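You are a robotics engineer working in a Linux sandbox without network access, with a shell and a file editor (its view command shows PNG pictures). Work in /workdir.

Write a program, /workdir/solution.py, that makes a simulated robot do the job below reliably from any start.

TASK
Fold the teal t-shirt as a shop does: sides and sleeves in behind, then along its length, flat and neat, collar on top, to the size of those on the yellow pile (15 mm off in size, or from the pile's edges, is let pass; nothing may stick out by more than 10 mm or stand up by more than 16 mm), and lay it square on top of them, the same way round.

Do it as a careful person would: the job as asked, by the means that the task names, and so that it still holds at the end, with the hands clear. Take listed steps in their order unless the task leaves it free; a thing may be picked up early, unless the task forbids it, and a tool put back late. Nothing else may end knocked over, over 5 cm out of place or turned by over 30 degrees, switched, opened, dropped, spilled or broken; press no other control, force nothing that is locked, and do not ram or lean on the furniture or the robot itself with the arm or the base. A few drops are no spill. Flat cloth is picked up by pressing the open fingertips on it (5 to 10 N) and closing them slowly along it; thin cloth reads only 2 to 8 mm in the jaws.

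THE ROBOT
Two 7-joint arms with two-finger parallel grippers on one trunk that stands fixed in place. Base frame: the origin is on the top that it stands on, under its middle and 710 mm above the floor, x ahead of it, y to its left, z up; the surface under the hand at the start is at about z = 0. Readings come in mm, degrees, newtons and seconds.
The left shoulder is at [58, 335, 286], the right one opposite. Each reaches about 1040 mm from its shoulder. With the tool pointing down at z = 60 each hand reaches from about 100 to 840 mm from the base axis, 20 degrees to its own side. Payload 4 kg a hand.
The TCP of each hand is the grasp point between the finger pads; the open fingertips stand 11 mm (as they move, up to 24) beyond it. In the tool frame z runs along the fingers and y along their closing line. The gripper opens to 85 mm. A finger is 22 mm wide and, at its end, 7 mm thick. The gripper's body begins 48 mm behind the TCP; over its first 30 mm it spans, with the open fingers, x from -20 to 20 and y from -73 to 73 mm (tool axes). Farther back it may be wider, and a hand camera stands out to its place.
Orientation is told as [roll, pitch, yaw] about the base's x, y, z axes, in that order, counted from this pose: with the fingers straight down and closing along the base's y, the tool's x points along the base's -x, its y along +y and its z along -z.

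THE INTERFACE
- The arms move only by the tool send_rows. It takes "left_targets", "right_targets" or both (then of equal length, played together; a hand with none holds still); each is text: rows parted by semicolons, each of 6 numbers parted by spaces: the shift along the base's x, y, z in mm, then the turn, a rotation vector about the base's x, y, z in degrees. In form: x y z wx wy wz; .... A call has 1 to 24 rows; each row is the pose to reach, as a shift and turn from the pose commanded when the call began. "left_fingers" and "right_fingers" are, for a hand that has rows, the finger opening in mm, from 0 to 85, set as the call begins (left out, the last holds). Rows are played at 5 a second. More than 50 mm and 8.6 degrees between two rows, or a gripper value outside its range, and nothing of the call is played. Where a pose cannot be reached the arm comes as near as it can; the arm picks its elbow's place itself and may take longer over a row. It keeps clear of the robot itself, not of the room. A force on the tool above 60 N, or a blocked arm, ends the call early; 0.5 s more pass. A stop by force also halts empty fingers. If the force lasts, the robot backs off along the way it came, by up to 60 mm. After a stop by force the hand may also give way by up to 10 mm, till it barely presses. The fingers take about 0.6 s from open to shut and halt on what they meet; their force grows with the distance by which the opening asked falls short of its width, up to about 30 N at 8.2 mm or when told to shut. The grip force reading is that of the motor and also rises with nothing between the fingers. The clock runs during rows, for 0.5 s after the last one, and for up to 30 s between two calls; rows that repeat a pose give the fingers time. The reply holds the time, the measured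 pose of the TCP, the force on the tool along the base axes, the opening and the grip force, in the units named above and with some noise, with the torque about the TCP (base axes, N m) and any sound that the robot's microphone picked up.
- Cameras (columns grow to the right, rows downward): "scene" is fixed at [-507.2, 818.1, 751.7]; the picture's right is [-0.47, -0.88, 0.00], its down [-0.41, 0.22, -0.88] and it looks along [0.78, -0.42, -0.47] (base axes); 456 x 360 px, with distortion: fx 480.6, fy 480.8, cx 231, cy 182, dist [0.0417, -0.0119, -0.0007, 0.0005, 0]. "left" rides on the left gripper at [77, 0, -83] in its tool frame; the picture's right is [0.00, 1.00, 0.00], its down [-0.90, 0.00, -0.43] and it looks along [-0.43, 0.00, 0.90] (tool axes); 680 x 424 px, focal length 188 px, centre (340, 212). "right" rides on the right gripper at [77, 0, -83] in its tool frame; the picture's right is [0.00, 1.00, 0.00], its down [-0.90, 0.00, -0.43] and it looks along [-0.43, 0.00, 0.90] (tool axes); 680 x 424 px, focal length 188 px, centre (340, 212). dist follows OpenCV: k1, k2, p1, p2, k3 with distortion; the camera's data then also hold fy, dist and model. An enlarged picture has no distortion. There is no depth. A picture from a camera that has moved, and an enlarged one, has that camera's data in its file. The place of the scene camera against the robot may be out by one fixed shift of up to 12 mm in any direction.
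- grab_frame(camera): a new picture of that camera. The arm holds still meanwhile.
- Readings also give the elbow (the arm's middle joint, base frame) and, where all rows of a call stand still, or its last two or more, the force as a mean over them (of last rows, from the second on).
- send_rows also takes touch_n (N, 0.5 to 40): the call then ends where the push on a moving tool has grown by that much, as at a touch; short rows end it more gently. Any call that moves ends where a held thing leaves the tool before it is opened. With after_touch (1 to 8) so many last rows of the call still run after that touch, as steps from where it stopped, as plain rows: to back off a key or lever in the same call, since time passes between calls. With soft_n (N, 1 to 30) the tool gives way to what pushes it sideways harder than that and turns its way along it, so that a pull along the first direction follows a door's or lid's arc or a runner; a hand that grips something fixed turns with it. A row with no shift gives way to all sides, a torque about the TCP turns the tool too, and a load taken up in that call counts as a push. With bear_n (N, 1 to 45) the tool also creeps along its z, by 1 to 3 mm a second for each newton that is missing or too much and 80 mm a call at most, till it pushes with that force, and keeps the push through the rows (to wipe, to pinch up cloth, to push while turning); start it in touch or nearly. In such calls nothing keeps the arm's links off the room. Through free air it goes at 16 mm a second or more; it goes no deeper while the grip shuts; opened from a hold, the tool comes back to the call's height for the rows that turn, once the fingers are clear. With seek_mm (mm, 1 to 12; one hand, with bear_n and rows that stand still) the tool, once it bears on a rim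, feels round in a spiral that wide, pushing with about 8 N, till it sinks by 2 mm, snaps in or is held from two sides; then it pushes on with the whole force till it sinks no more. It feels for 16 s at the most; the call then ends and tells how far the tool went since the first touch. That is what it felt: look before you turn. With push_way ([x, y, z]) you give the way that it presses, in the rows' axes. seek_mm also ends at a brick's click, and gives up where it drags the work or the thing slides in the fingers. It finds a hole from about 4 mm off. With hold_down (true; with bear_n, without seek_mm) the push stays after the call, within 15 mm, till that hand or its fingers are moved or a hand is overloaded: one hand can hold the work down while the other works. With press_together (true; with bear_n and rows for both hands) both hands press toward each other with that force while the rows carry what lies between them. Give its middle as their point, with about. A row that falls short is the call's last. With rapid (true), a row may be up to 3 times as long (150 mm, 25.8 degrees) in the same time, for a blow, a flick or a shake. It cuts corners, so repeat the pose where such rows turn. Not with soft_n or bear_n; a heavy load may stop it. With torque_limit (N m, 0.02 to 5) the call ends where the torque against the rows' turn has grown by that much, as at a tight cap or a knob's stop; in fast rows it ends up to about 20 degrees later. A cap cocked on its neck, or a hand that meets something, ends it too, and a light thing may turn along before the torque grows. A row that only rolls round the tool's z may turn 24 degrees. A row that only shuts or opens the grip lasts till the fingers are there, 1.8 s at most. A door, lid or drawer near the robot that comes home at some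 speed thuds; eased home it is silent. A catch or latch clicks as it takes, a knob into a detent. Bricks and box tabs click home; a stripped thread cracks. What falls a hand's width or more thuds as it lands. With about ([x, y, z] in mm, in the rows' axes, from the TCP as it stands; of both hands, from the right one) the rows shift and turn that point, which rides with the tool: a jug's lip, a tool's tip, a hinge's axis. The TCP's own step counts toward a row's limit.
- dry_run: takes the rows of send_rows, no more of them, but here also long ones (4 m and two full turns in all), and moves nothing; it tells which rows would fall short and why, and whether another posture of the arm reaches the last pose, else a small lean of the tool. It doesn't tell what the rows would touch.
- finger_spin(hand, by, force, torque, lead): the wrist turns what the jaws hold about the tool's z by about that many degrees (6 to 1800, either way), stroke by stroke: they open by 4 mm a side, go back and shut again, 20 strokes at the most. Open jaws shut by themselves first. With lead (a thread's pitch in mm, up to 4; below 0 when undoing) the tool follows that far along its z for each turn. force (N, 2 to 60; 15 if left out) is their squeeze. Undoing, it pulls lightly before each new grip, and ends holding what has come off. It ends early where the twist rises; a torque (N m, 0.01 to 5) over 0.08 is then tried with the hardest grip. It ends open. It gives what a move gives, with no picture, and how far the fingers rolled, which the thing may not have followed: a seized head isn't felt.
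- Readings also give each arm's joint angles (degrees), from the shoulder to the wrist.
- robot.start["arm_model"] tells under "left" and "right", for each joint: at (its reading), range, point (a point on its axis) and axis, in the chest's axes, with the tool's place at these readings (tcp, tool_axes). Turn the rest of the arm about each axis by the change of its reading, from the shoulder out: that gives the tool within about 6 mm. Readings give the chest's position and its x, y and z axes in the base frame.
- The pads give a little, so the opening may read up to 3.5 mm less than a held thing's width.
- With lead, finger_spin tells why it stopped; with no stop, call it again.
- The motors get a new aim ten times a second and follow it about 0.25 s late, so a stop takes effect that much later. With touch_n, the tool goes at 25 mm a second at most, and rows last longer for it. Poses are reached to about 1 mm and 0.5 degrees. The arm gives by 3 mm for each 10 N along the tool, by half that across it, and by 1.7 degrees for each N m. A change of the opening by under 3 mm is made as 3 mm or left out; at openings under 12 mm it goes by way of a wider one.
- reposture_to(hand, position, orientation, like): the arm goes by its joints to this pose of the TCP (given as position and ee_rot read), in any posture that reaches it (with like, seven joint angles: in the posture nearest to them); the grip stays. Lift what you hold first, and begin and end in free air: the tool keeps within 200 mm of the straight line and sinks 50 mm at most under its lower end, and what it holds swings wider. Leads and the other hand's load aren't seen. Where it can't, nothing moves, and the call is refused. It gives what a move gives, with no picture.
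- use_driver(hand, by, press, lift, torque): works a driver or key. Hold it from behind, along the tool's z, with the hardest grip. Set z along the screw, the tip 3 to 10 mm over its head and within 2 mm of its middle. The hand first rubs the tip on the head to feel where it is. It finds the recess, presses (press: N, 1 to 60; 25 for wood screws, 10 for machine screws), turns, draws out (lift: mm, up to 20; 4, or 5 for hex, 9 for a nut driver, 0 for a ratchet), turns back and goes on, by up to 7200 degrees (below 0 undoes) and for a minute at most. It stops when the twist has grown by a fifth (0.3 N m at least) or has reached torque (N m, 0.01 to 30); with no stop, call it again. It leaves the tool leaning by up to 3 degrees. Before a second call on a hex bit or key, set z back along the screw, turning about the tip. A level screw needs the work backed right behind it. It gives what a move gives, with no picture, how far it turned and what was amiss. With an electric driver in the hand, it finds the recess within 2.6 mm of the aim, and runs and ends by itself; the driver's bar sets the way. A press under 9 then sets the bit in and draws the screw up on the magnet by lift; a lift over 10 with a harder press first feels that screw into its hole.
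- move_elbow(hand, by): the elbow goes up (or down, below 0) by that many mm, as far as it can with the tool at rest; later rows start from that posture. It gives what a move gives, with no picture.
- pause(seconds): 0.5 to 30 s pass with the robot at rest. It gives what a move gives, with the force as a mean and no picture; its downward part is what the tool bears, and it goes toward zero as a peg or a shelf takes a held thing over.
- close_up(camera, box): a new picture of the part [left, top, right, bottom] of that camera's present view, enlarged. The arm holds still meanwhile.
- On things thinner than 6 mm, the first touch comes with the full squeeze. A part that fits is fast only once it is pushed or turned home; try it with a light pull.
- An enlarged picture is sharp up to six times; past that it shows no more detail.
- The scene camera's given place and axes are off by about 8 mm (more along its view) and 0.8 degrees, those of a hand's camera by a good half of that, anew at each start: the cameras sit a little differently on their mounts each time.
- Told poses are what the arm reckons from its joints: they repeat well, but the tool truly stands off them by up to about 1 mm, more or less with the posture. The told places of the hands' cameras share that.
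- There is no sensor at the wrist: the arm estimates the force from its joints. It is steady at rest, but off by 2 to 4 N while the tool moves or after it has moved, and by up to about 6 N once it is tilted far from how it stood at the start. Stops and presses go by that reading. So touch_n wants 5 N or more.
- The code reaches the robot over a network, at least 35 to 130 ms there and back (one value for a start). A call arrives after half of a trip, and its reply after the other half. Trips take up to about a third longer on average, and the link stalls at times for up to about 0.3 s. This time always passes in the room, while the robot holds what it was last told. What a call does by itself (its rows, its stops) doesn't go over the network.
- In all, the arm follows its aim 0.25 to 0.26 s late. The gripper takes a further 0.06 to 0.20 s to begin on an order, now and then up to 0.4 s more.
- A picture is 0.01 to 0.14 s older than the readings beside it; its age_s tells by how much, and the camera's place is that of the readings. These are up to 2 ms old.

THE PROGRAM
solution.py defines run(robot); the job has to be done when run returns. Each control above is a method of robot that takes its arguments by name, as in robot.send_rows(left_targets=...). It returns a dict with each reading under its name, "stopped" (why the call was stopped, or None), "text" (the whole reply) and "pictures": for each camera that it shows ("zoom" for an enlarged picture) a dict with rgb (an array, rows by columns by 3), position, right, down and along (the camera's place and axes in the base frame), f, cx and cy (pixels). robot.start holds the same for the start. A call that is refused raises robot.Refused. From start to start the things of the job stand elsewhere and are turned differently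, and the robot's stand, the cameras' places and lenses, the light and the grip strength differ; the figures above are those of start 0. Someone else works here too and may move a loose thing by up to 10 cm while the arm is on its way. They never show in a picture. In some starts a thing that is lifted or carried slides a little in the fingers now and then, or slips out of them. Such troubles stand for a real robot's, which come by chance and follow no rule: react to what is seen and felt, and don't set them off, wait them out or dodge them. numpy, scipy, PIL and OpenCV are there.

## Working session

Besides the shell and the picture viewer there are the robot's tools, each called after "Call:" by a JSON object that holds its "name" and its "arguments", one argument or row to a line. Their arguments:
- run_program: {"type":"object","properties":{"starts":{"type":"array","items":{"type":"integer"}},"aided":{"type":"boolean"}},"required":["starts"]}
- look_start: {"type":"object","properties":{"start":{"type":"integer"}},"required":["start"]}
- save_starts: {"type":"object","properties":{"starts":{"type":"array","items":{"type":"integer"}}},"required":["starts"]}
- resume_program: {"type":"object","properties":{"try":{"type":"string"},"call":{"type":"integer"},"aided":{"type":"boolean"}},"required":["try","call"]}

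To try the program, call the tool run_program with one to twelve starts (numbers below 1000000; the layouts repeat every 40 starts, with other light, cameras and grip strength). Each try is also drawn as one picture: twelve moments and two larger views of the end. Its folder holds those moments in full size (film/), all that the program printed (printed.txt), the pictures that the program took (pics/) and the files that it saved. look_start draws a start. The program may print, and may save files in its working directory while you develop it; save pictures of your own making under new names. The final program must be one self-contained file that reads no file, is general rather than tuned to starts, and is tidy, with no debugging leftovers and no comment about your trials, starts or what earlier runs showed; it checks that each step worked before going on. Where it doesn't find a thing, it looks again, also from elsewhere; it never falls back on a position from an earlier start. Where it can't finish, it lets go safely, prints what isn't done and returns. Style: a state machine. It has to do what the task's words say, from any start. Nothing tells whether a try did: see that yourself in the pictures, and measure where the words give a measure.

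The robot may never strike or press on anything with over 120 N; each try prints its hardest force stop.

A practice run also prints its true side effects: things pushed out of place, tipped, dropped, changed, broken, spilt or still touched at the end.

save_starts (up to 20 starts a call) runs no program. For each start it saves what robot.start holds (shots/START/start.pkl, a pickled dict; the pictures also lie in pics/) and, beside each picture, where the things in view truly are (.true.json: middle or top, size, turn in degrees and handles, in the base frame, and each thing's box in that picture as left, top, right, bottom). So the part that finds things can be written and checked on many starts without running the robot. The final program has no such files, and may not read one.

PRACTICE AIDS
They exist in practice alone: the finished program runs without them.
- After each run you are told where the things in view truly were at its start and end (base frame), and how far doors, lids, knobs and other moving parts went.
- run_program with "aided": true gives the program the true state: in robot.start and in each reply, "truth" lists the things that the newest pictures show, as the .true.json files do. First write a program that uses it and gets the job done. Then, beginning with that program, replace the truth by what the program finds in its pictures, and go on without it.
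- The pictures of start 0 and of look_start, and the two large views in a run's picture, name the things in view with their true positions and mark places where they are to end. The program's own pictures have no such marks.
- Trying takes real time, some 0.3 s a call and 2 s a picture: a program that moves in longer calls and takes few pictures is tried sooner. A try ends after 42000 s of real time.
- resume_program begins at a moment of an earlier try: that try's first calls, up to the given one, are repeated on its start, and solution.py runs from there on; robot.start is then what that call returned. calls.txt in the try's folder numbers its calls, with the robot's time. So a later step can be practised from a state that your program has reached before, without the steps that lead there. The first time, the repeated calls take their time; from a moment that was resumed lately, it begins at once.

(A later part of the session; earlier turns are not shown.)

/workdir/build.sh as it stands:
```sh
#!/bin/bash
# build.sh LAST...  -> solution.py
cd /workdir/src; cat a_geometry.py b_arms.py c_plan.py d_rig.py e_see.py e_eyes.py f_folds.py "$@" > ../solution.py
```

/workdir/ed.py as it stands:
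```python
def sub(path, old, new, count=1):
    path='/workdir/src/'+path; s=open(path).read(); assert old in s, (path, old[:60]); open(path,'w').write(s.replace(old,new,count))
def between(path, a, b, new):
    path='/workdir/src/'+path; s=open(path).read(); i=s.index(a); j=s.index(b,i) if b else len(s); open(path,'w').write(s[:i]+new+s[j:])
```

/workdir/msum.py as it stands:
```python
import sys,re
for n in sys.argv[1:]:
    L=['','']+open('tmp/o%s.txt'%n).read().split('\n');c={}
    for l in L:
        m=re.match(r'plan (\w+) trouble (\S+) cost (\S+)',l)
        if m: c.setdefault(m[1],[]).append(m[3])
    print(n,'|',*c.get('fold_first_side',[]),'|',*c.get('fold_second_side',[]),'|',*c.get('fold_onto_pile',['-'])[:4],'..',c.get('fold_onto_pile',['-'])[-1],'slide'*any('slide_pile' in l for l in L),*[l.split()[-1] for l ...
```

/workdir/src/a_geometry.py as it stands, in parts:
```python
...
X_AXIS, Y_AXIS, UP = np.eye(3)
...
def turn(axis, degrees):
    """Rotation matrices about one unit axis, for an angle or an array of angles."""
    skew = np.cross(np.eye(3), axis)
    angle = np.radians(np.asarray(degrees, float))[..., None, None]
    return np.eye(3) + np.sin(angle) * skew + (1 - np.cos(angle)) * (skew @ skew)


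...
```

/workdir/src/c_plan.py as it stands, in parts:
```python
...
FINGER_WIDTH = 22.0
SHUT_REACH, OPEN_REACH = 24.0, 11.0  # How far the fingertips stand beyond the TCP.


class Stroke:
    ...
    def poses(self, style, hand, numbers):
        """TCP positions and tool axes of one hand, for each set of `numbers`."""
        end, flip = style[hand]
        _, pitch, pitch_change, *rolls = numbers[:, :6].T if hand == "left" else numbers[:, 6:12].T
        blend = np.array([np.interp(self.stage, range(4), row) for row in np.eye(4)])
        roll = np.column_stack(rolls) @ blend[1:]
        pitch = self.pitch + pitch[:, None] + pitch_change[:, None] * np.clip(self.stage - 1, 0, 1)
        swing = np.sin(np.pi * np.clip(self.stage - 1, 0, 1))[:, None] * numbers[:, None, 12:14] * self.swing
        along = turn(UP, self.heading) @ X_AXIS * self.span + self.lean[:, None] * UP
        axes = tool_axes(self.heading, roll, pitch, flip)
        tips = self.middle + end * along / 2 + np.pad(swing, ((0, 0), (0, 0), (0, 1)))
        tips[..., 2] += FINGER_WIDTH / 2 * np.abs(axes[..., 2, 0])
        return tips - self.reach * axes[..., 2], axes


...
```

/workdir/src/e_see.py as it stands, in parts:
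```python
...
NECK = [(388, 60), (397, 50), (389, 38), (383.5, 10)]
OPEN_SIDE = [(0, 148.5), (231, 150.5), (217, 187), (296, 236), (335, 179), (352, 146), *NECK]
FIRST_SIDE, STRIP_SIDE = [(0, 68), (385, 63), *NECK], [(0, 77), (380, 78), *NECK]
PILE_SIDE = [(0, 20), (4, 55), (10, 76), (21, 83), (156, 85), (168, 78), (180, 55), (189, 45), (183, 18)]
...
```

```bash
cd /workdir; ./build.sh g_job.py; python an.py '016*' '020*'; python rep2.py '020*'
```

```text
016:9    -1 c1  63  66 | strip hem 154 sh 160 =  83+ 77 | pack 181 =  93+ 88 low 159 neck   4 droll  -9 cen   2   1 u  -2 198
016:11   -1 c1  65  58 | strip hem 151 sh 153 =  72+ 81 | pack 184 =  80+104 low 157 neck  -7 droll   5 cen   5  -0 u  -1 203
016:28   -1 c1  63  66 | strip hem 153 sh 159 =  84+ 76 | pack 181 =  97+ 84 low 163 neck   4 droll   6 cen  -3  -2 u  -3 197
016:50   -1 c1  50  72 | strip hem 142 sh 160 =  81+ 79 | pack 184 =  98+ 86 low 157 neck   0 droll   5 cen  -6  -2 u  -2 199
016:54   -1 c1  61  67 | strip hem 138 sh 169 =  85+ 84 | pack 193 =  87+106 low 161 neck  -5 droll  -5 cen   5   3 u  -3 191
016:65   -1 c1  64  68 | strip hem 146 sh 156 =  78+ 78 | pack 187 =  94+ 93 low 156 neck   1 droll  10 cen   0  -0 u  -2 195
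016:107  -1 c1  63  66 | strip hem 154 sh 160 =  83+ 77 | pack 190 =  91+ 99 low 166 neck  -3 droll  -4 cen   1   4 u   7 202
016:112  -1 c1  61  61 | strip hem 157 sh 152 =  75+ 77 | pack 173 =  85+ 88 low 156 neck   1 droll  -3 cen   2  -0 u   5 200
016:141  -1 c1  50  61 | strip hem 142 sh 151 =  70+ 81 | pack 171 =  79+ 92 low 148 neck  -3 droll   0 cen   4  -1 u   2 199
016:154  -1 c1  50  68 | strip hem 141 sh 163 =  78+ 85 | pack 185 =  90+ 95 low 155 neck   0 droll  16 cen   2   0 u   8 204
016:157  -1 c1  49  66 | strip hem 139 sh 155 =  73+ 83 | pack 180 =  83+ 97 low 153 neck  -4 droll  -1 cen   3   3 u   4 197
020:17   -1 c1  65  67 | strip hem 162 sh 164 =  81+ 83 | pack 191 =  97+ 94 low 164 neck   0 droll   8 cen  -2  -1 u   1 201
020:35   -1 c1  74  66 | strip hem 173 sh 173 =  91+ 82 | pack 202 = 100+102 low 177 neck   2 droll -35 cen   3   2 u  -9 193
020:46   -1 c1  64  65 | strip hem 156 sh 170 =  86+ 84 | pack 209 = 103+106 low 165 neck   6 droll  10 cen   8   1 u  -2 201
020:60   -1 c1  63  69 | strip hem 160 sh 167 =  83+ 84 | pack 202 =  99+103 low 166 neck  -4 droll  -8 cen  -2   2 u  -1 196
020:61   -1 c1  61  65 | strip hem 159 sh 168 =  85+ 83 | pack 200 =  95+105 low 169 neck   6 droll  13 cen  11   3 u  -1 201
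020:63   -1 c1  65  67 | strip hem 154 sh 163 =  78+ 85 | pack 203 =  96+107 low 168 neck -11 droll  -9 cen  -5  -4 u  -5 195
020:73   -1 c1  63  72 | strip hem 152 sh 168 =  84+ 84 | pack 203 = 106+ 97 low 171 neck  -1 droll   8 cen  -5  -2 u  -3 199
020:76   -1 c1  78  65 | strip hem 167 sh 166 =  83+ 83 | pack 189 =  84+105 low 169 neck -26 droll -31 cen -15  -5 u -14 195
020:87   -1 c1  63  67 | strip hem 154 sh 157 =  82+ 75 | pack 186 = 122+ 64 low 160 neck  29 droll   0 cen  -0   2 u   1 199
020:94   -1 c1  65  68 | strip hem 153 sh 165 =  79+ 86 | pack 196 =  84+112 low 168 neck  -6 droll  -4 cen   8   5 u  -5 194
2 jaws 4.0/4.0 4.3/3.6 6.8/6.5 | w [148 161] 2nd 1 [1, 7, 0, 1] | pitch -13 29 roll 1 -19 | top None
17 jaws 4.1/3.5 3.5/3.5 7.3/6.8 | w [160 163] 2nd 1 [-5, 6, 5, 4] | pitch 1 42 roll -2 6 | top None
35 jaws 3.5/3.2 4.1/3.5 6.4/6.7 | w [170 171] 2nd 1 [5, 7, -4, 12] | pitch -17 25 roll 3 -32 | top None
46 jaws 3.5/3.5 4.4/4.4 6.4/7.3 | w [155 169] 2nd 1 [-2, 6, 4, 22] [4, 9, 2, 18] | pitch -2 24 roll -5 5 | top None
49 jaws 3.6/2.8 4.0/2.8 7.2/7.2 | w [160 158] 2nd 1 [0, 4, -1, -4] | pitch -5 21 roll 2 -9 | top None
60 jaws 3.3/4.0 4.0/3.5 7.9/7.7 | w [158 165] 2nd 1 [-2, 12, 0, 9] | pitch -2 26 roll 6 -2 | top None
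61 jaws 3.2/3.2 3.6/4.0 6.5/6.8 | w [156 167] 2nd 1 [-2, -2, 4, 21] | pitch -25 0 roll -14 -1 | top None
63 jaws 3.1/3.6 4.3/3.6 6.8/6.5 | w [152 162] 2nd 1 [1, 16, -2, 6] | pitch -2 25 roll -11 -20 | top None
73 jaws 2.7/3.9 3.1/3.1 7.0/7.0 | w [151 166] 2nd 1 [-1, 16, 2, 5] [-1, 22, 2, -2] | pitch -5 20 roll -5 3 | top None
76 jaws 3.6/3.6 4.1/3.2 7.1/6.5 | w [165 166] 2nd 1 [11, 19, -1, -12] | pitch -21 22 roll -6 -37 | top None
87 jaws 4.3/4.3 4.3/4.0 7.2/7.2 | w [153 156] 2nd 1 [-5, 2, 2, 2] | pitch -11 48 roll 0 0 | top None
94 jaws 3.6/4.4 4.8/4.8 7.2/8.1 | w [152 164] 2nd 1 [1, 0, -2, 15] | pitch -1 25 roll 0 -4 | top None
```

View /workdir/tmp/m.png

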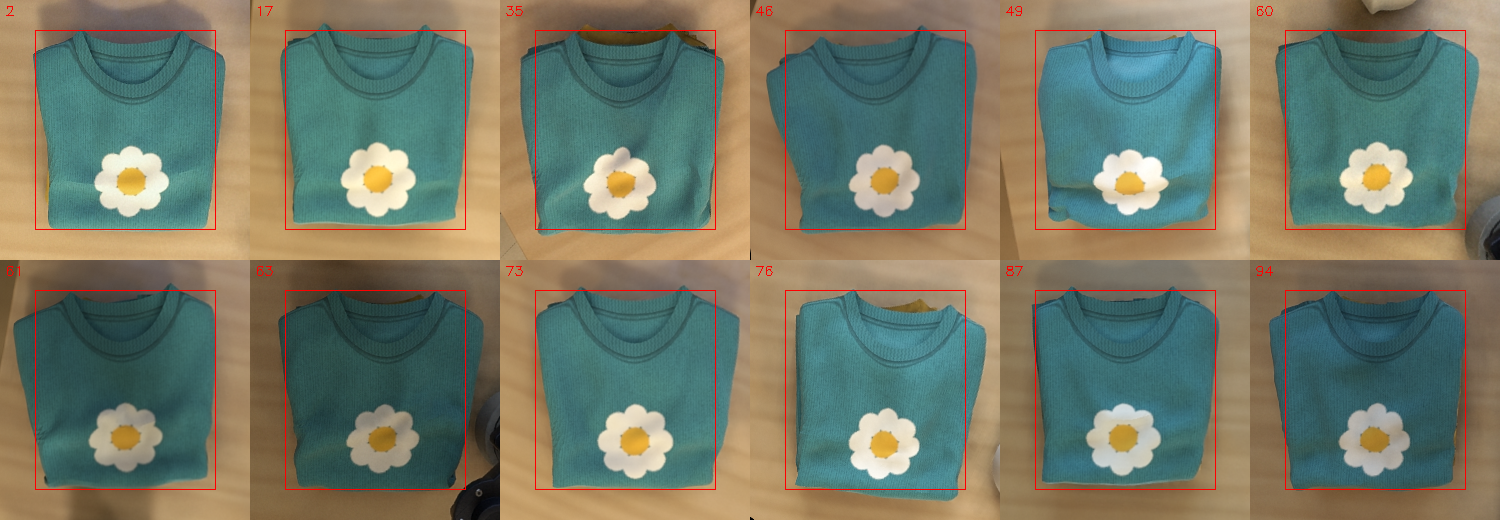

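```bash
cd /workdir; diff src_016/f_folds.py src/f_folds.py; python rep2.py '016*'; cat runs/020_start46/printed.txt | head -30; ls runs/020_start46 | head -40
```

```text
8,9c8,9
< # The strip tapers, because its collar half spreads again while it hangs from the hands.
< FIRST_LINE, SECOND_LINE = np.array([77.0, 68.0]), np.array([94.0, 84.0])
---
> # The strip is narrower than the pile, because it spreads again while it hangs from the hands.
> FIRST_LINE, SECOND_LINE = np.array([74.0, 69.5]), np.array([82.5, 86.0])
15,18c15,24
< LENGTH_LINE, LENGTH_SPAN = 196.0, 100.0
< LENGTH_PINCH = 52, 11
< # The grips' way over the pile: (distance from its hem edge, height).
< LAYING_WAY = [(205, 215), (205, 190), (190, 160), (92, 58), (31, 14), (21, 9)]
---
> LENGTH_LINE, LENGTH_SPAN = 199.0, 94.0
> # The jaws' opening and the push for a pinch, and how thick the cloth lies there.
> SIDE_PINCH, LENGTH_PINCH = (30, 7, 5), (52, 10, 9)
> # Ways of the grips over the pile, as (distance from its crease edge, height), each with its price.
> # The best begins well beyond the collar edge: both halves are drawn up over it and come to lie taut.
> LAYING_END = [(150, 103), (92, 62), (31, 16), (20, 9)]
> LAYING_WAYS = [([(252, 205), (248, 165), (205, 135), *LAYING_END], 0.0),
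>                ([(232, 205), (230, 168), (200, 138), *LAYING_END], 2.5),
>                ([(218, 205), (218, 170), (196, 140), *LAYING_END], 6.0),
>                ([(205, 205), (205, 175), (190, 145), *LAYING_END], 10.0)]
39,45c45,51
< def length_stroke(line, pile, level=0.0):
<     """Pinch the cloth across at a frame's origin, carry it over the pile and lay its hem half under."""
<     crease = line.moved(0, 0, -90)
<     heights = [height for _, height in LAYING_WAY]
<     laying = [(pile.moved(u, 0, -90), PILE_TOP + height, 0, stage)
<               for (u, height), stage in zip(LAYING_WAY, np.interp(heights, [heights[-1], heights[0]], [3, 2]))]
<     keys = [(crease, HOVER + level / 2, 0, 0), (crease, level, 0, 0), (crease.moved(0, 8), level + 28, 0, 0.1),
---
> def length_stroke(strip, pile, way):
>     """Pinch the strip across its middle, carry it over the pile and lay its hem half under."""
>     crease = strip.moved(LENGTH_LINE, 0, -90)
>     heights = [height for _, height in way]
>     stages = np.interp(heights, [heights[-1], heights[0]], [3, 2])
>     laying = [(pile.moved(u, 0, -90), PILE_TOP + height, 0, stage) for (u, height), stage in zip(way, stages)]
>     keys = [(crease, HOVER, 0, 0), (crease, 0, 0, 0), (crease.moved(0, 8), 28, 0, 0.1),
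9 jaws 3.6/4.3 4.1/3.6 7.2/7.7 | w  2nd 1 [-2.5 -2.   1.5  2. ] seen 0.98 | pitch -4 20 roll 0 -9 | top 80.0
11 jaws 4.1/3.6 4.1/3.2 8.0/6.4 | w  2nd 1 [-2.5 -3.   7.5  6. ] seen 0.87 | pitch -11 14 roll -5 0 | top 74.0
28 jaws 4.0/4.0 3.1/3.6 6.8/7.6 | w  2nd 1 [-0.5  3.   1.5 -1. ] seen 1.00 | pitch 11 -14 roll -1 -7 | top 78.0
50 jaws 4.4/4.0 6.8/5.9 7.3/7.7 | w  2nd 1 [-1.5  7.   3.5 -4. ] seen 1.00 | pitch -12 15 roll -8 -3 | top 71.0
54 jaws 6.7/5.8 3.5/2.6 7.0/6.1 | w  2nd 1 check_packet the right hand fell short [-0.5  1.  -5.5 12. ] seen 1.00 | pitch -5 23 roll 0 -5 | top 80.0
65 jaws 4.8/4.4 4.4/5.2 8.8/7.6 | w  2nd 1 [-1.5  2.  -1.5  5. ] seen 1.00 | pitch 15 -12 roll -2 -12 | top 79.0
81 jaws 3.2/3.6 3.2/3.2 5.2/6.8 6.0/3.2 | w  2nd 1 [  0.5  19.   20.5 -20. ] seen 0.78 | pitch 0 0 roll 0 0 | top 95.0
107 jaws 3.8/4.5 5.1/3.8 6.7/8.3 | w  2nd 1 check_packet the right hand fell short [-10.5   4.    6.5   7. ] seen 1.00 | pitch -4 27 roll 2 -2 | top 76.0
112 jaws 5.5/3.2 4.3/4.3 6.7/8.4 | w  2nd 1 [-9.5 -7.   4.5 -1. ] seen 1.00 | pitch -17 12 roll 2 -1 | top 80.0
141 jaws 3.6/3.6 2.8/3.2 7.2/6.0 | w  2nd 1 [-5.5 -8.   3.5 -2. ] seen 1.00 | pitch -29 4 roll -11 -11 | top 86.0
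154 jaws 4.0/4.4 4.8/3.2 4.4/6.8 | w  2nd 1 [-12.5  -1.    7.5   5. ] seen 1.00 | pitch -18 15 roll -15 1 | top 78.0
157 jaws 4.8/4.8 3.2/3.6 7.2/6.8 | w  2nd 1 [-7.5 -2.   0.5  2. ] seen 0.97 | pitch -19 15 roll 0 -1 | top 79.0
Not done: the folded shirt is 18 mm off the pile's edges.
calls.txt
film
film.png
log.txt
pics
printed.txt
solution.py
v00_measure_shirt.pkl
v01_measure_shirt.pkl
v02_find_pile.pkl
v03_fold_first_side.pkl
v04_fold_first_side.pkl
v05_check_shirt.pkl
v06_check_shirtz.pkl
v07_fold_second_side.pkl
v08_fold_second_side.pkl
v09_check_shirt.pkl
v10_check_shirtz.pkl
v11_measure_pile.pkl
v12_measure_pile.pkl
v13_fold_onto_pile.pkl
v14_fold_onto_pile.pkl
v15_fold_onto_pile.pkl
v16_fold_onto_pile.pkl
v17_check_packet.pkl
v18_check_packetz.pkl
v19_check_packet.pkl
v20_check_packetz.pkl
v21_end.pkl
v22_endz.pkl
v23_end.pkl
v24_endz.pkl
v25_end.pkl
v26_endz.pkl
v27_end.pkl
v28_endz.pkl
```

View /workdir/tmp/m.png

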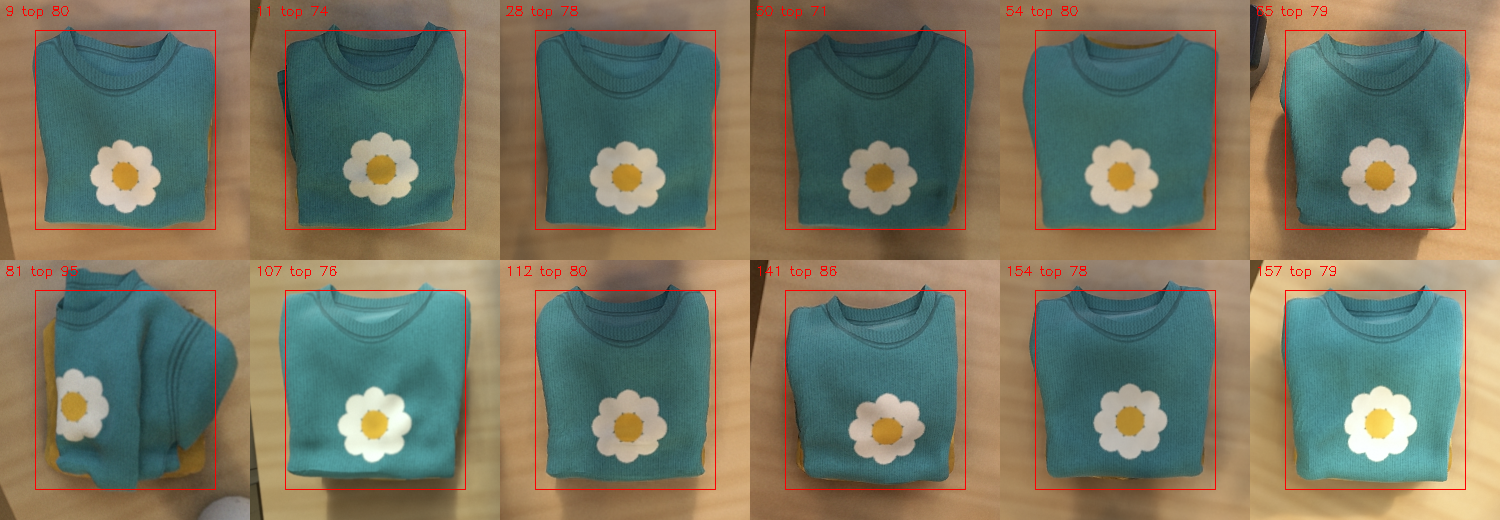

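```bash
cd /workdir; cp -r src src_020; python - <<'E'
from ed import *
sub('f_folds.py','np.array([74.0, 69.5]), np.array([82.5, 86.0])','np.array([72.5, 66.5]), np.array([80.5, 77.0])')
sub('c_plan.py',"SHUT_REACH, OPEN_REACH = 24.0, 11.0  # How far the fingertips stand beyond the TCP.\n","SHUT_REACH, OPEN_REACH = 24.0, 11.0  # How far the fingertips stand beyond the TCP.\nWRAP_RADIUS = 12.0  # A hand that rolls winds cloth round its finger.\n")
sub('c_plan.py',"""        tips[..., 2] += FINGER_WIDTH""","""        tips -= WRAP_RADIUS * np.radians(roll)[..., None] * (turn(UP, self.heading) @ Y_AXIS)
        tips[..., 2] += FINGER_WIDTH""")
sub('e_see.py',"FIRST_SIDE, STRIP_SIDE = [(0, 68), (385, 63), *NECK], [(0, 77), (380, 78), *NECK]","FIRST_SIDE, STRIP_SIDE = [(0, 64), (385, 63), *NECK], [(0, 77), (380, 76), *NECK]")
E
./build.sh g_job.py devbase.py dev4.py; cat mall.sh; time ./mall.sh 0 36; python msum.py 0 36
```

```text
#!/bin/bash
printf '%s\n' "$@" | xargs -P2 -I{} sh -c 'OMP_NUM_THREADS=1 V=1 timeout 900 python mock1.py {} 2>&1 | grep -v "^     \|^rows\|^post\|^   T\|^  shirt" > tmp/o{}.txt'
0 | 0.2 0.2 | 0.2 | 5.3 .. 5.3   cpu 38 t 126 17 
36 | 0.9 0.7 | 0.7 | 7.3 .. 7.3   cpu 39 t 135 19 
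real	0m39.695s
user	1m13.582s
sys	0m3.307s
```

Call:
{"name": "run_program", "arguments": {
  "starts": [116,115,86,101,103,89,100,113,78,45,56,59]
}}

```text
start 116: the program ran to its end; ended at 212 s after 82 calls; force stops 0; side effects: none; picture: runs/021_start116/film.png
truly, at the start (base frame, mm): teal t-shirt middle [331.0, 178.0, 2.0], its own corners (two of the hem, then the upper outer ends) [[150.0, 357.0, 2.0], [106.0, 59.0, 3.0], [398.0, -64.0, 3.0], [464.0, 392.0, 3.0]], the middle of its top edge [509.0, 152.0, 2.0], 100% lying open; yellow shampoo bar box middle [280.0, -143.0, 15.0], turned -93.0 degrees; purple scalp oil box middle [360.0, -210.0, 17.0], turned -88.0 degrees; green curl butter jar middle [190.0, -150.0, 21.0], turned -97.0 degrees; silver edge balm tin middle [260.0, -235.0, 14.0], turned -81.0 degrees; folded yellow t-shirt middle [128.0, 516.0, 30.0], turned -82.0 degrees; pink hair mask jar middle [170.0, -235.0, 21.0], turned -86.0 degrees; folded yellow t-shirt middle [121.0, 523.0, 10.0], turned -85.0 degrees
truly, at the end (base frame, mm): teal t-shirt middle [123.0, 511.0, 54.0], its own corners (two of the hem, then the upper outer ends) [[216.0, 566.0, 47.0], [219.0, 479.0, 48.0], [163.0, 562.0, 52.0], [164.0, 479.0, 60.0]], the middle of its top edge [212.0, 531.0, 47.0], 27% lying open; folded yellow t-shirt middle [127.0, 516.0, 30.0], turned -82.0 degrees; folded yellow t-shirt middle [121.0, 523.0, 10.0], turned -85.0 degrees
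truly, parts that move: window handle turns from 0 (shut) to 90 (open) degrees: 0 at the start, 0 to 0 on the way, 0 at the end
The teal shirt lies folded on the yellow pile.

start 115: the program ran to its end; ended at 206 s after 79 calls; force stops 0; side effects: none; picture: runs/021_start115/film.png
truly, at the start (base frame, mm): teal t-shirt middle [352.0, 197.0, 2.0], its own corners (two of the hem, then the upper outer ends) [[136.0, 332.0, 2.0], [159.0, 31.0, 3.0], [470.0, -25.0, 3.0], [435.0, 434.0, 3.0]], the middle of its top edge [531.0, 211.0, 2.0], 100% lying open; folded yellow t-shirt middle [227.0, 554.0, 30.0], turned -118.0 degrees; yellow shampoo bar box middle [330.0, -143.0, 15.0], turned -93.0 degrees; folded yellow t-shirt middle [218.0, 562.0, 10.0], turned -121.0 degrees; green curl butter jar middle [240.0, -150.0, 21.0], turned -97.0 degrees; purple scalp oil box middle [410.0, -210.0, 17.0], turned -88.0 degrees; silver edge balm tin middle [310.0, -235.0, 14.0], turned -81.0 degrees; pink hair mask jar middle [220.0, -235.0, 21.0], turned -86.0 degrees
truly, at the end (base frame, mm): teal t-shirt middle [219.0, 554.0, 55.0], its own corners (two of the hem, then the upper outer ends) [[328.0, 547.0, 48.0], [290.0, 493.0, 50.0], [266.0, 536.0, 47.0], [225.0, 507.0, 62.0]], the middle of its top edge [300.0, 509.0, 50.0], 26% lying open; folded yellow t-shirt middle [227.0, 554.0, 30.0], turned -118.0 degrees; folded yellow t-shirt middle [218.0, 562.0, 10.0], turned -121.0 degrees
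truly, parts that move: window handle turns from 0 (shut) to 90 (open) degrees: 0 at the start, 0 to 0 on the way, 0 at the end
The teal shirt lies folded on the yellow pile.

start 86: the program ran to its end; ended at 299 s after 96 calls; force stops 0; side effects: none; picture: runs/021_start86/film.png
truly, at the start (base frame, mm): teal t-shirt middle [373.0, 279.0, 2.0], its own corners (two of the hem, then the upper outer ends) [[155.0, 410.0, 2.0], [183.0, 111.0, 2.0], [495.0, 59.0, 3.0], [452.0, 518.0, 3.0]], the middle of its top edge [552.0, 296.0, 2.0], 100% lying open; yellow shampoo bar box middle [280.0, -43.0, 15.0], turned -93.0 degrees; purple scalp oil box middle [360.0, -110.0, 17.0], turned -88.0 degrees; green curl butter jar middle [190.0, -50.0, 21.0], turned -97.0 degrees; silver edge balm tin middle [260.0, -135.0, 14.0], turned -81.0 degrees; pink hair mask jar middle [170.0, -135.0, 21.0], turned -86.0 degrees; brown carton left top flap middle [345.0, -290.0, 10.0], turned to 0.0 degrees (shut 90.0, open 0.0); brown carton left wall middle [260.0, -290.0, 10.0], turned to 2.0 degrees (shut 90.0, open 0.0); folded yellow t-shirt middle [179.0, 667.0, 30.0], turned -69.0 degrees
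truly, at the end (base frame, mm): teal t-shirt middle [173.0, 657.0, 53.0], its own corners (two of the hem, then the upper outer ends) [[247.0, 724.0, 48.0], [268.0, 672.0, 49.0], [190.0, 718.0, 50.0], [214.0, 617.0, 54.0]], the middle of its top edge [259.0, 699.0, 47.0], 26% lying open; folded yellow t-shirt middle [182.0, 659.0, 30.0], turned -66.0 degrees; folded yellow t-shirt middle [178.0, 657.0, 10.0], turned -70.0 degrees
truly, parts that move: brown carton left top flap turns from 90 (shut) to 0 (open) degrees: 0 at the start, 0 to 0 on the way, 0 at the end; brown carton left wall turns from 90 (shut) to 0 (open) degrees: 2 at the start, 2 to 2 on the way, 2 at the end; window handle turns from 0 (shut) to 90 (open) degrees: 0 at the start, 0 to 0 on the way, 0 at the end
The teal shirt lies folded on the yellow pile.

start 101: the program ran to its end; ended at 230 s after 84 calls; force stops 0; side effects: none; picture: runs/021_start101/film.png
truly, at the start (base frame, mm): teal t-shirt middle [283.0, -58.0, 2.0], its own corners (two of the hem, then the upper outer ends) [[82.0, 98.0, 2.0], [74.0, -203.0, 3.0], [377.0, -291.0, 3.0], [391.0, 169.0, 3.0]], the middle of its top edge [463.0, -63.0, 2.0], 100% lying open; folded yellow t-shirt middle [281.0, 351.0, 30.0], turned -79.0 degrees; purple scalp oil box middle [360.0, -460.0, 17.0], turned -88.0 degrees; folded yellow t-shirt middle [274.0, 358.0, 10.0], turned -82.0 degrees; yellow shampoo bar box middle [280.0, -393.0, 15.0], turned -93.0 degrees
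truly, at the end (base frame, mm): teal t-shirt middle [275.0, 353.0, 53.0], its own corners (two of the hem, then the upper outer ends) [[356.0, 420.0, 48.0], [372.0, 344.0, 48.0], [308.0, 408.0, 52.0], [328.0, 316.0, 54.0]], the middle of its top edge [365.0, 376.0, 47.0], 26% lying open; folded yellow t-shirt middle [281.0, 351.0, 30.0], turned -79.0 degrees; folded yellow t-shirt middle [274.0, 358.0, 10.0], turned -82.0 degrees
truly, parts that move: brown carton left bottom flap turns from 90 (shut) to 0 (open) degrees: 0 at the start, 0 to 0 on the way, 0 at the end; brown carton left wall turns from 90 (shut) to 0 (open) degrees: 2 at the start, 2 to 2 on the way, 2 at the end
The teal shirt lies folded on the yellow pile.

start 103: the program ran to its end; ended at 202 s after 78 calls; force stops 0; side effects: none; picture: runs/021_start103/film.png
truly, at the start (base frame, mm): teal t-shirt middle [289.0, 7.0, 2.0], its own corners (two of the hem, then the upper outer ends) [[44.0, -63.0, 2.0], [282.0, -248.0, 2.0], [532.0, -54.0, 3.0], [168.0, 227.0, 3.0]], the middle of its top edge [399.0, 149.0, 2.0], 100% lying open; window handle middle [489.0, 357.0, 367.0], turned to 0.0 degrees (shut 0.0, open 90.0); yellow shampoo bar box middle [476.0, -292.0, 15.0], turned -48.0 degrees; purple scalp oil box middle [580.0, -283.0, 17.0], turned -43.0 degrees; green curl butter jar middle [417.0, -361.0, 21.0], turned -52.0 degrees; silver edge balm tin middle [527.0, -371.0, 14.0], turned -36.0 degrees; pink hair mask jar middle [463.0, -435.0, 21.0], turned -41.0 degrees
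truly, at the end (base frame, mm): teal t-shirt middle [-79.0, 142.0, 53.0], its own corners (two of the hem, then the upper outer ends) [[-53.0, 231.0, 46.0], [16.0, 162.0, 45.0], [-48.0, 202.0, 45.0], [-18.0, 147.0, 61.0]], the middle of its top edge [-19.0, 220.0, 42.0], 29% lying open; folded yellow t-shirt middle [-81.0, 149.0, 30.0], turned -42.0 degrees; window handle middle [489.0, 357.0, 367.0], turned to 0.0 degrees (shut 0.0, open 90.0); folded yellow t-shirt middle [-88.0, 148.0, 10.0], turned -44.0 degrees
truly, parts that move: window handle turns from 0 (shut) to 90 (open) degrees: 0 at the start, 0 to 0 on the way, 0 at the end
Not done: the folded shirt is 16 mm off the pile's edges.

start 89: the program ran to its end; ended at 209 s after 80 calls; force stops 0; side effects: none; picture: runs/021_start89/film.png
truly, at the start (base frame, mm): teal t-shirt middle [326.0, 94.0, 2.0], its own corners (two of the hem, then the upper outer ends) [[98.0, 208.0, 2.0], [149.0, -89.0, 2.0], [464.0, -116.0, 3.0], [387.0, 338.0, 3.0]], the middle of its top edge [503.0, 124.0, 2.0], 100% lying open; folded yellow t-shirt middle [261.0, 485.0, 30.0], turned -100.0 degrees; folded yellow t-shirt middle [254.0, 491.0, 10.0], turned -103.0 degrees; window handle middle [749.0, 206.0, 367.0], turned to 0.0 degrees (shut 0.0, open 90.0); yellow shampoo bar box middle [280.0, -243.0, 15.0], turned -93.0 degrees; green curl butter jar middle [190.0, -250.0, 21.0], turned -97.0 degrees; purple scalp oil box middle [360.0, -310.0, 17.0], turned -88.0 degrees
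truly, at the end (base frame, mm): teal t-shirt middle [253.0, 485.0, 55.0], its own corners (two of the hem, then the upper outer ends) [[351.0, 501.0, 53.0], [343.0, 446.0, 47.0], [303.0, 527.0, 54.0], [262.0, 433.0, 60.0]], the middle of its top edge [346.0, 473.0, 53.0], 25% lying open; folded yellow t-shirt middle [260.0, 485.0, 30.0], turned -100.0 degrees; folded yellow t-shirt middle [254.0, 491.0, 10.0], turned -103.0 degrees
truly, parts that move: window handle turns from 0 (shut) to 90 (open) degrees: 0 at the start, 0 to 0 on the way, 0 at the end
The teal shirt lies folded on the yellow pile.

start 100: the program ran to its end; ended at 233 s after 84 calls; force stops 0; side effects: none; picture: runs/021_start100/film.png
truly, at the start (base frame, mm): teal t-shirt middle [262.0, -28.0, 2.0], its own corners (two of the hem, then the upper outer ends) [[20.0, -106.0, 2.0], [264.0, -282.0, 2.0], [508.0, -81.0, 3.0], [135.0, 189.0, 3.0]], the middle of its top edge [368.0, 118.0, 2.0], 100% lying open; window handle middle [489.0, 357.0, 367.0], turned to 0.0 degrees (shut 0.0, open 90.0); yellow shampoo bar box middle [476.0, -292.0, 15.0], turned -48.0 degrees; purple scalp oil box middle [580.0, -283.0, 17.0], turned -43.0 degrees; green curl butter jar middle [417.0, -361.0, 21.0], turned -52.0 degrees; silver edge balm tin middle [527.0, -371.0, 14.0], turned -36.0 degrees; pink hair mask jar middle [463.0, -435.0, 21.0], turned -41.0 degrees; window sash middle [647.0, 304.0, 680.0], turned to 0.0 degrees (shut 0.0, open 80.0)
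truly, at the end (base frame, mm): teal t-shirt middle [-58.0, 185.0, 54.0], its own corners (two of the hem, then the upper outer ends) [[-47.0, 301.0, 48.0], [31.0, 247.0, 49.0], [-38.0, 224.0, 47.0], [3.0, 188.0, 58.0]], the middle of its top edge [-11.0, 258.0, 55.0], 26% lying open; folded yellow t-shirt middle [-58.0, 190.0, 30.0], turned -33.0 degrees; folded yellow t-shirt middle [-68.0, 190.0, 10.0], turned -36.0 degrees
truly, parts that move: window handle turns from 0 (shut) to 90 (open) degrees: 0 at the start, 0 to 0 on the way, 0 at the end; window sash turns from 0 (shut) to 80 (open) degrees: 0 at the start, 0 to 0 on the way, 0 at the end; brown carton left bottom flap turns from 90 (shut) to 0 (open) degrees: 0 at the start, 0 to 0 on the way, 0 at the end
The teal shirt lies folded on the yellow pile.

start 113: the program ran to its end; ended at 213 s after 80 calls; force stops 0; side effects: none; picture: runs/021_start113/film.png
truly, at the start (base frame, mm): teal t-shirt middle [408.0, 294.0, 2.0], its own corners (two of the hem, then the upper outer ends) [[202.0, 443.0, 2.0], [204.0, 142.0, 2.0], [511.0, 65.0, 3.0], [507.0, 525.0, 3.0]], the middle of its top edge [588.0, 296.0, 2.0], 100% lying open; yellow shampoo bar box middle [330.0, -43.0, 15.0], turned -93.0 degrees; purple scalp oil box middle [410.0, -110.0, 17.0], turned -88.0 degrees; green curl butter jar middle [240.0, -50.0, 21.0], turned -97.0 degrees; silver edge balm tin middle [310.0, -135.0, 14.0], turned -81.0 degrees; pink hair mask jar middle [220.0, -135.0, 21.0], turned -86.0 degrees; folded yellow t-shirt middle [175.0, 650.0, 30.0], turned -67.0 degrees; brown carton left top flap middle [395.0, -290.0, 10.0], turned to 0.0 degrees (shut 90.0, open 0.0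); brown carton left wall middle [310.0, -290.0, 10.0], turned to 2.0 degrees (shut 90.0, open 0.0); brown carton front top flap middle [399.0, -320.0, 4.0], turned to 0.0 degrees (shut 90.0, open 0.0); brown carton left bottom flap middle [225.0, -290.0, 10.0], turned to 0.0 degrees (shut 90.0, open 0.0); brown carton middle [310.0, -320.0, 4.0], turned -90.0 degrees
truly, at the end (base frame, mm): teal t-shirt middle [170.0, 645.0, 53.0], its own corners (two of the hem, then the upper outer ends) [[247.0, 714.0, 50.0], [277.0, 631.0, 52.0], [203.0, 694.0, 50.0], [215.0, 610.0, 58.0]], the middle of its top edge [253.0, 685.0, 50.0], 27% lying open; folded yellow t-shirt middle [175.0, 650.0, 30.0], turned -67.0 degrees; folded yellow t-shirt middle [166.0, 656.0, 10.0], turned -69.0 degrees
truly, parts that move: brown carton left top flap turns from 90 (shut) to 0 (open) degrees: 0 at the start, 0 to 0 on the way, 0 at the end; brown carton left wall turns from 90 (shut) to 0 (open) degrees: 2 at the start, 2 to 2 on the way, 2 at the end; brown carton front top flap turns from 90 (shut) to 0 (open) degrees: 0 at the start, 0 to 0 on the way, 0 at the end; brown carton left bottom flap turns from 90 (shut) to 0 (open) degrees: 0 at the start, 0 to 0 on the way, 0 at the end; window handle turns from 0 (shut) to 90 (open) degrees: 0 at the start, 0 to 0 on the way, 0 at the end
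The teal shirt lies folded on the yellow pile.

start 78: the program ran to its end; ended at 203 s after 80 calls; force stops 0; side effects: none; picture: runs/021_start78/film.png
truly, at the start (base frame, mm): teal t-shirt middle [360.0, 199.0, 2.0], its own corners (two of the hem, then the upper outer ends) [[134.0, 315.0, 2.0], [181.0, 18.0, 2.0], [495.0, -13.0, 3.0], [424.0, 442.0, 3.0]], the middle of its top edge [538.0, 227.0, 2.0], 100% lying open; yellow shampoo bar box middle [330.0, -143.0, 15.0], turned -93.0 degrees; green curl butter jar middle [240.0, -150.0, 21.0], turned -97.0 degrees; folded yellow t-shirt middle [168.0, 534.0, 30.0], turned -114.0 degrees; purple scalp oil box middle [410.0, -210.0, 17.0], turned -88.0 degrees; folded yellow t-shirt middle [160.0, 540.0, 10.0], turned -116.0 degrees; silver edge balm tin middle [310.0, -235.0, 14.0], turned -81.0 degrees
truly, at the end (base frame, mm): teal t-shirt middle [161.0, 530.0, 53.0], its own corners (two of the hem, then the upper outer ends) [[266.0, 538.0, 47.0], [219.0, 442.0, 46.0], [227.0, 541.0, 49.0], [183.0, 477.0, 54.0]], the middle of its top edge [249.0, 502.0, 45.0], 27% lying open; folded yellow t-shirt middle [168.0, 534.0, 30.0], turned -114.0 degrees; folded yellow t-shirt middle [160.0, 540.0, 10.0], turned -116.0 degrees
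The teal shirt lies folded on the yellow pile.

start 45: the program ran to its end; ended at 205 s after 82 calls; force stops 0; side effects: none; picture: runs/021_start45/film.png
truly, at the start (base frame, mm): teal t-shirt middle [391.0, 97.0, 2.0], its own corners (two of the hem, then the upper outer ends) [[164.0, 212.0, 2.0], [213.0, -85.0, 3.0], [528.0, -114.0, 3.0], [453.0, 340.0, 3.0]], the middle of its top edge [569.0, 126.0, 2.0], 100% lying open; folded yellow t-shirt middle [237.0, 488.0, 30.0], turned -103.0 degrees; folded yellow t-shirt middle [229.0, 493.0, 10.0], turned -105.0 degrees; yellow shampoo bar box middle [330.0, -243.0, 15.0], turned -93.0 degrees; window handle middle [799.0, 206.0, 367.0], turned to 0.0 degrees (shut 0.0, open 90.0); green curl butter jar middle [240.0, -250.0, 21.0], turned -97.0 degrees; purple scalp oil box middle [410.0, -310.0, 17.0], turned -88.0 degrees; silver edge balm tin middle [310.0, -335.0, 14.0], turned -81.0 degrees
truly, at the end (base frame, mm): teal t-shirt middle [230.0, 488.0, 53.0], its own corners (two of the hem, then the upper outer ends) [[331.0, 506.0, 50.0], [313.0, 435.0, 49.0], [283.0, 517.0, 55.0], [240.0, 432.0, 56.0]], the middle of its top edge [324.0, 473.0, 47.0], 26% lying open; folded yellow t-shirt middle [237.0, 488.0, 30.0], turned -103.0 degrees; folded yellow t-shirt middle [229.0, 493.0, 10.0], turned -105.0 degrees
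truly, parts that move: window handle turns from 0 (shut) to 90 (open) degrees: 0 at the start, 0 to 0 on the way, 0 at the end
The teal shirt lies folded on the yellow pile.

start 56: the program ran to its end; ended at 211 s after 81 calls; force stops 0; side effects: none; picture: runs/021_start56/film.png
truly, at the start (base frame, mm): teal t-shirt middle [343.0, 239.0, 2.0], its own corners (two of the hem, then the upper outer ends) [[136.0, 387.0, 2.0], [139.0, 86.0, 2.0], [446.0, 10.0, 3.0], [441.0, 470.0, 3.0]], the middle of its top edge [523.0, 241.0, 2.0], 100% lying open; yellow shampoo bar box middle [330.0, -93.0, 15.0], turned -93.0 degrees; green curl butter jar middle [240.0, -100.0, 21.0], turned -97.0 degrees; folded yellow t-shirt middle [206.0, 634.0, 30.0], turned -95.0 degrees; purple scalp oil box middle [410.0, -160.0, 17.0], turned -88.0 degrees; folded yellow t-shirt middle [200.0, 639.0, 10.0], turned -97.0 degrees; silver edge balm tin middle [310.0, -185.0, 14.0], turned -81.0 degrees; pink hair mask jar middle [220.0, -185.0, 21.0], turned -86.0 degrees
truly, at the end (base frame, mm): teal t-shirt middle [200.0, 633.0, 53.0], its own corners (two of the hem, then the upper outer ends) [[300.0, 663.0, 55.0], [299.0, 594.0, 51.0], [233.0, 658.0, 46.0], [217.0, 573.0, 60.0]], the middle of its top edge [293.0, 621.0, 49.0], 27% lying open; folded yellow t-shirt middle [206.0, 634.0, 30.0], turned -95.0 degrees; folded yellow t-shirt middle [200.0, 639.0, 10.0], turned -97.0 degrees
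truly, parts that move: brown carton left top flap turns from 90 (shut) to 0 (open) degrees: 0 at the start, 0 to 0 on the way, 0 at the end; brown carton left wall turns from 90 (shut) to 0 (open) degrees: 2 at the start, 2 to 2 on the way, 2 at the end; brown carton front top flap turns from 90 (shut) to 0 (open) degrees: 0 at the start, 0 to 0 on the way, 0 at the end; brown carton left bottom flap turns from 90 (shut) to 0 (open) degrees: 0 at the start, 0 to 0 on the way, 0 at the end; brown carton front bottom flap turns from 90 (shut) to 0 (open) degrees: 0 at the start, 0 to 0 on the way, 0 at the end
The teal shirt lies folded on the yellow pile.

start 59: the program ran to its end; ended at 197 s after 84 calls; force stops 0; side effects: none; picture: runs/021_start59/film.png
truly, at the start (base frame, mm): teal t-shirt middle [497.0, 87.0, 2.0], its own corners (two of the hem, then the upper outer ends) [[375.0, -136.0, 2.0], [673.0, -97.0, 3.0], [712.0, 217.0, 3.0], [256.0, 157.0, 3.0]], the middle of its top edge [474.0, 265.0, 2.0], 100% lying open; folded yellow t-shirt middle [203.0, -124.0, 30.0], turned 15.0 degrees; folded yellow t-shirt middle [196.0, -132.0, 10.0], turned 12.0 degrees
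truly, at the end (base frame, mm): teal t-shirt middle [205.0, -132.0, 54.0], its own corners (two of the hem, then the upper outer ends) [[152.0, -43.0, 55.0], [204.0, -27.0, 49.0], [175.0, -104.0, 49.0], [252.0, -108.0, 54.0]], the middle of its top edge [183.0, -43.0, 50.0], 25% lying open; folded yellow t-shirt middle [203.0, -124.0, 30.0], turned 15.0 degrees; folded yellow t-shirt middle [196.0, -132.0, 10.0], turned 12.0 degrees
truly, parts that move: window handle turns from 0 (shut) to 90 (open) degrees: 0 at the start, 0 to 0 on the way, 0 at the end
The teal shirt lies folded on the yellow pile.
```

```bash
cd /workdir; ./build.sh g_job.py; python an.py '021*'; python rep2.py '021*'
```

```text
021:45   -1 c1  66  63 | strip hem 159 sh 151 =  65+ 86 | pack 178 =  96+ 82 low 159 neck   7 droll -25 cen   0   2 u  -3 203
021:56   -1 c1  67  64 | strip hem 155 sh 150 =  73+ 77 | pack 178 =  82+ 96 low 156 neck  -5 droll -22 cen   2  -4 u  -0 198
021:59   -1 c1  63  58 | strip hem 150 sh 141 =  74+ 68 | pack 166 =  83+ 83 low 148 neck   0 droll   8 cen   0  -0 u  -1 198
021:78   -1 c1  66  62 | strip hem 150 sh 141 =  67+ 74 | pack 197 = 108+ 89 low 156 neck   5 droll -39 cen  -5  -3 u  -4 200
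021:86   -1 c1  66  59 | strip hem 148 sh 143 =  70+ 73 | pack 170 =  89+ 81 low 149 neck   6 droll   8 cen   2   3 u  -3 202
021:89   -1 c1  65  60 | strip hem 148 sh 142 =  70+ 72 | pack 170 =  87+ 83 low 149 neck   5 droll -12 cen   3   0 u  -4 198
021:100  -1 c1  67  60 | strip hem 154 sh 147 =  70+ 77 | pack 185 =  90+ 95 low 153 neck  -5 droll  -2 cen  -3  -4 u   4 201
021:101  -1 c1  65  61 | strip hem 153 sh 147 =  72+ 75 | pack 184 =  94+ 90 low 155 neck  10 droll  13 cen   8   2 u  -0 206
45 jaws 4.0/4.0 4.4/4.0 8.8/7.6 | w [157 150] 2nd 1 [0, -2, 6, -1] | pitch -5 20 roll 0 -25 | top None
56 jaws 3.6/4.4 4.4/4.0 7.6/7.2 | w [154 149] 2nd 1 [-4, -4, 3, 0] | pitch 0 37 roll 1 -21 | top None
59 jaws 4.0/4.3 3.6/4.0 7.2/7.2 | w [149 140] 2nd 1 [-2, -8, 2, -7] | pitch -16 10 roll -7 1 | top None
78 jaws 4.0/4.0 4.3/4.0 6.9/6.9 | w [147 139] 2nd 1 [1, 12, 4, 3] | pitch -18 25 roll 1 -38 | top None
86 jaws 4.0/3.5 4.5/4.0 7.7/6.1 | w [146 141] 2nd 1 [0, -8, 5, -3] [2, -4, 2, -7] | pitch -5 22 roll -3 5 | top None
89 jaws 3.6/4.3 3.6/4.3 8.5/6.5 | w [146 141] 2nd 1 [1, -9, 2, -2] | pitch -5 20 roll 3 -9 | top None
100 jaws 3.5/3.5 4.5/3.8 6.7/6.4 | w [152 146] 2nd 1 [-8, 3, 4, -1] | pitch 5 30 roll 1 -1 | top None
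101 jaws 4.5/4.5 3.6/3.6 6.4/5.9 | w [152 146] 2nd 1 [-3, -6, 8, 9] | pitch -24 1 roll -13 0 | top None
103 jaws 2.7/3.2 3.2/3.2 5.9/8.4 | w [152 151] 2nd 1 [0, 16, 7, 0] | pitch -19 24 roll 5 -46 | top None
113 jaws 4.3/3.5 3.5/3.5 6.8/6.5 | w [148 152] 2nd 1 [-2, 8, 1, -3] | pitch -4 39 roll 1 5 | top None
115 jaws 4.8/4.3 4.3/4.3 6.9/6.9 | w [148 147] 2nd 1 [6, -6, 0, -4] | pitch -17 25 roll 2 -30 | top None
116 jaws 3.7/4.0 3.7/3.1 7.1/6.8 | w [155 154] 2nd 1 [0, 1, 2, 2] | pitch -18 25 roll 6 -43 | top None
Traceback (most recent call last):
  File "/workdir/an.py", line 27, in <module>
    f2=Frame(*M[0]['shirt']);p,fl,nv=marks(view(Z[1]),f2,9,-30,430);mid=np.interp(345,[fl[0],390],[fl[1],nv])
                                     ~~~~~^^^^^^^^^^^^^^^^^^^^^^^^^
  File "/workdir/an.py", line 18, in marks
    return p,flower,best[1]
                    ~~~~^^^
IndexError: tuple index out of range
```

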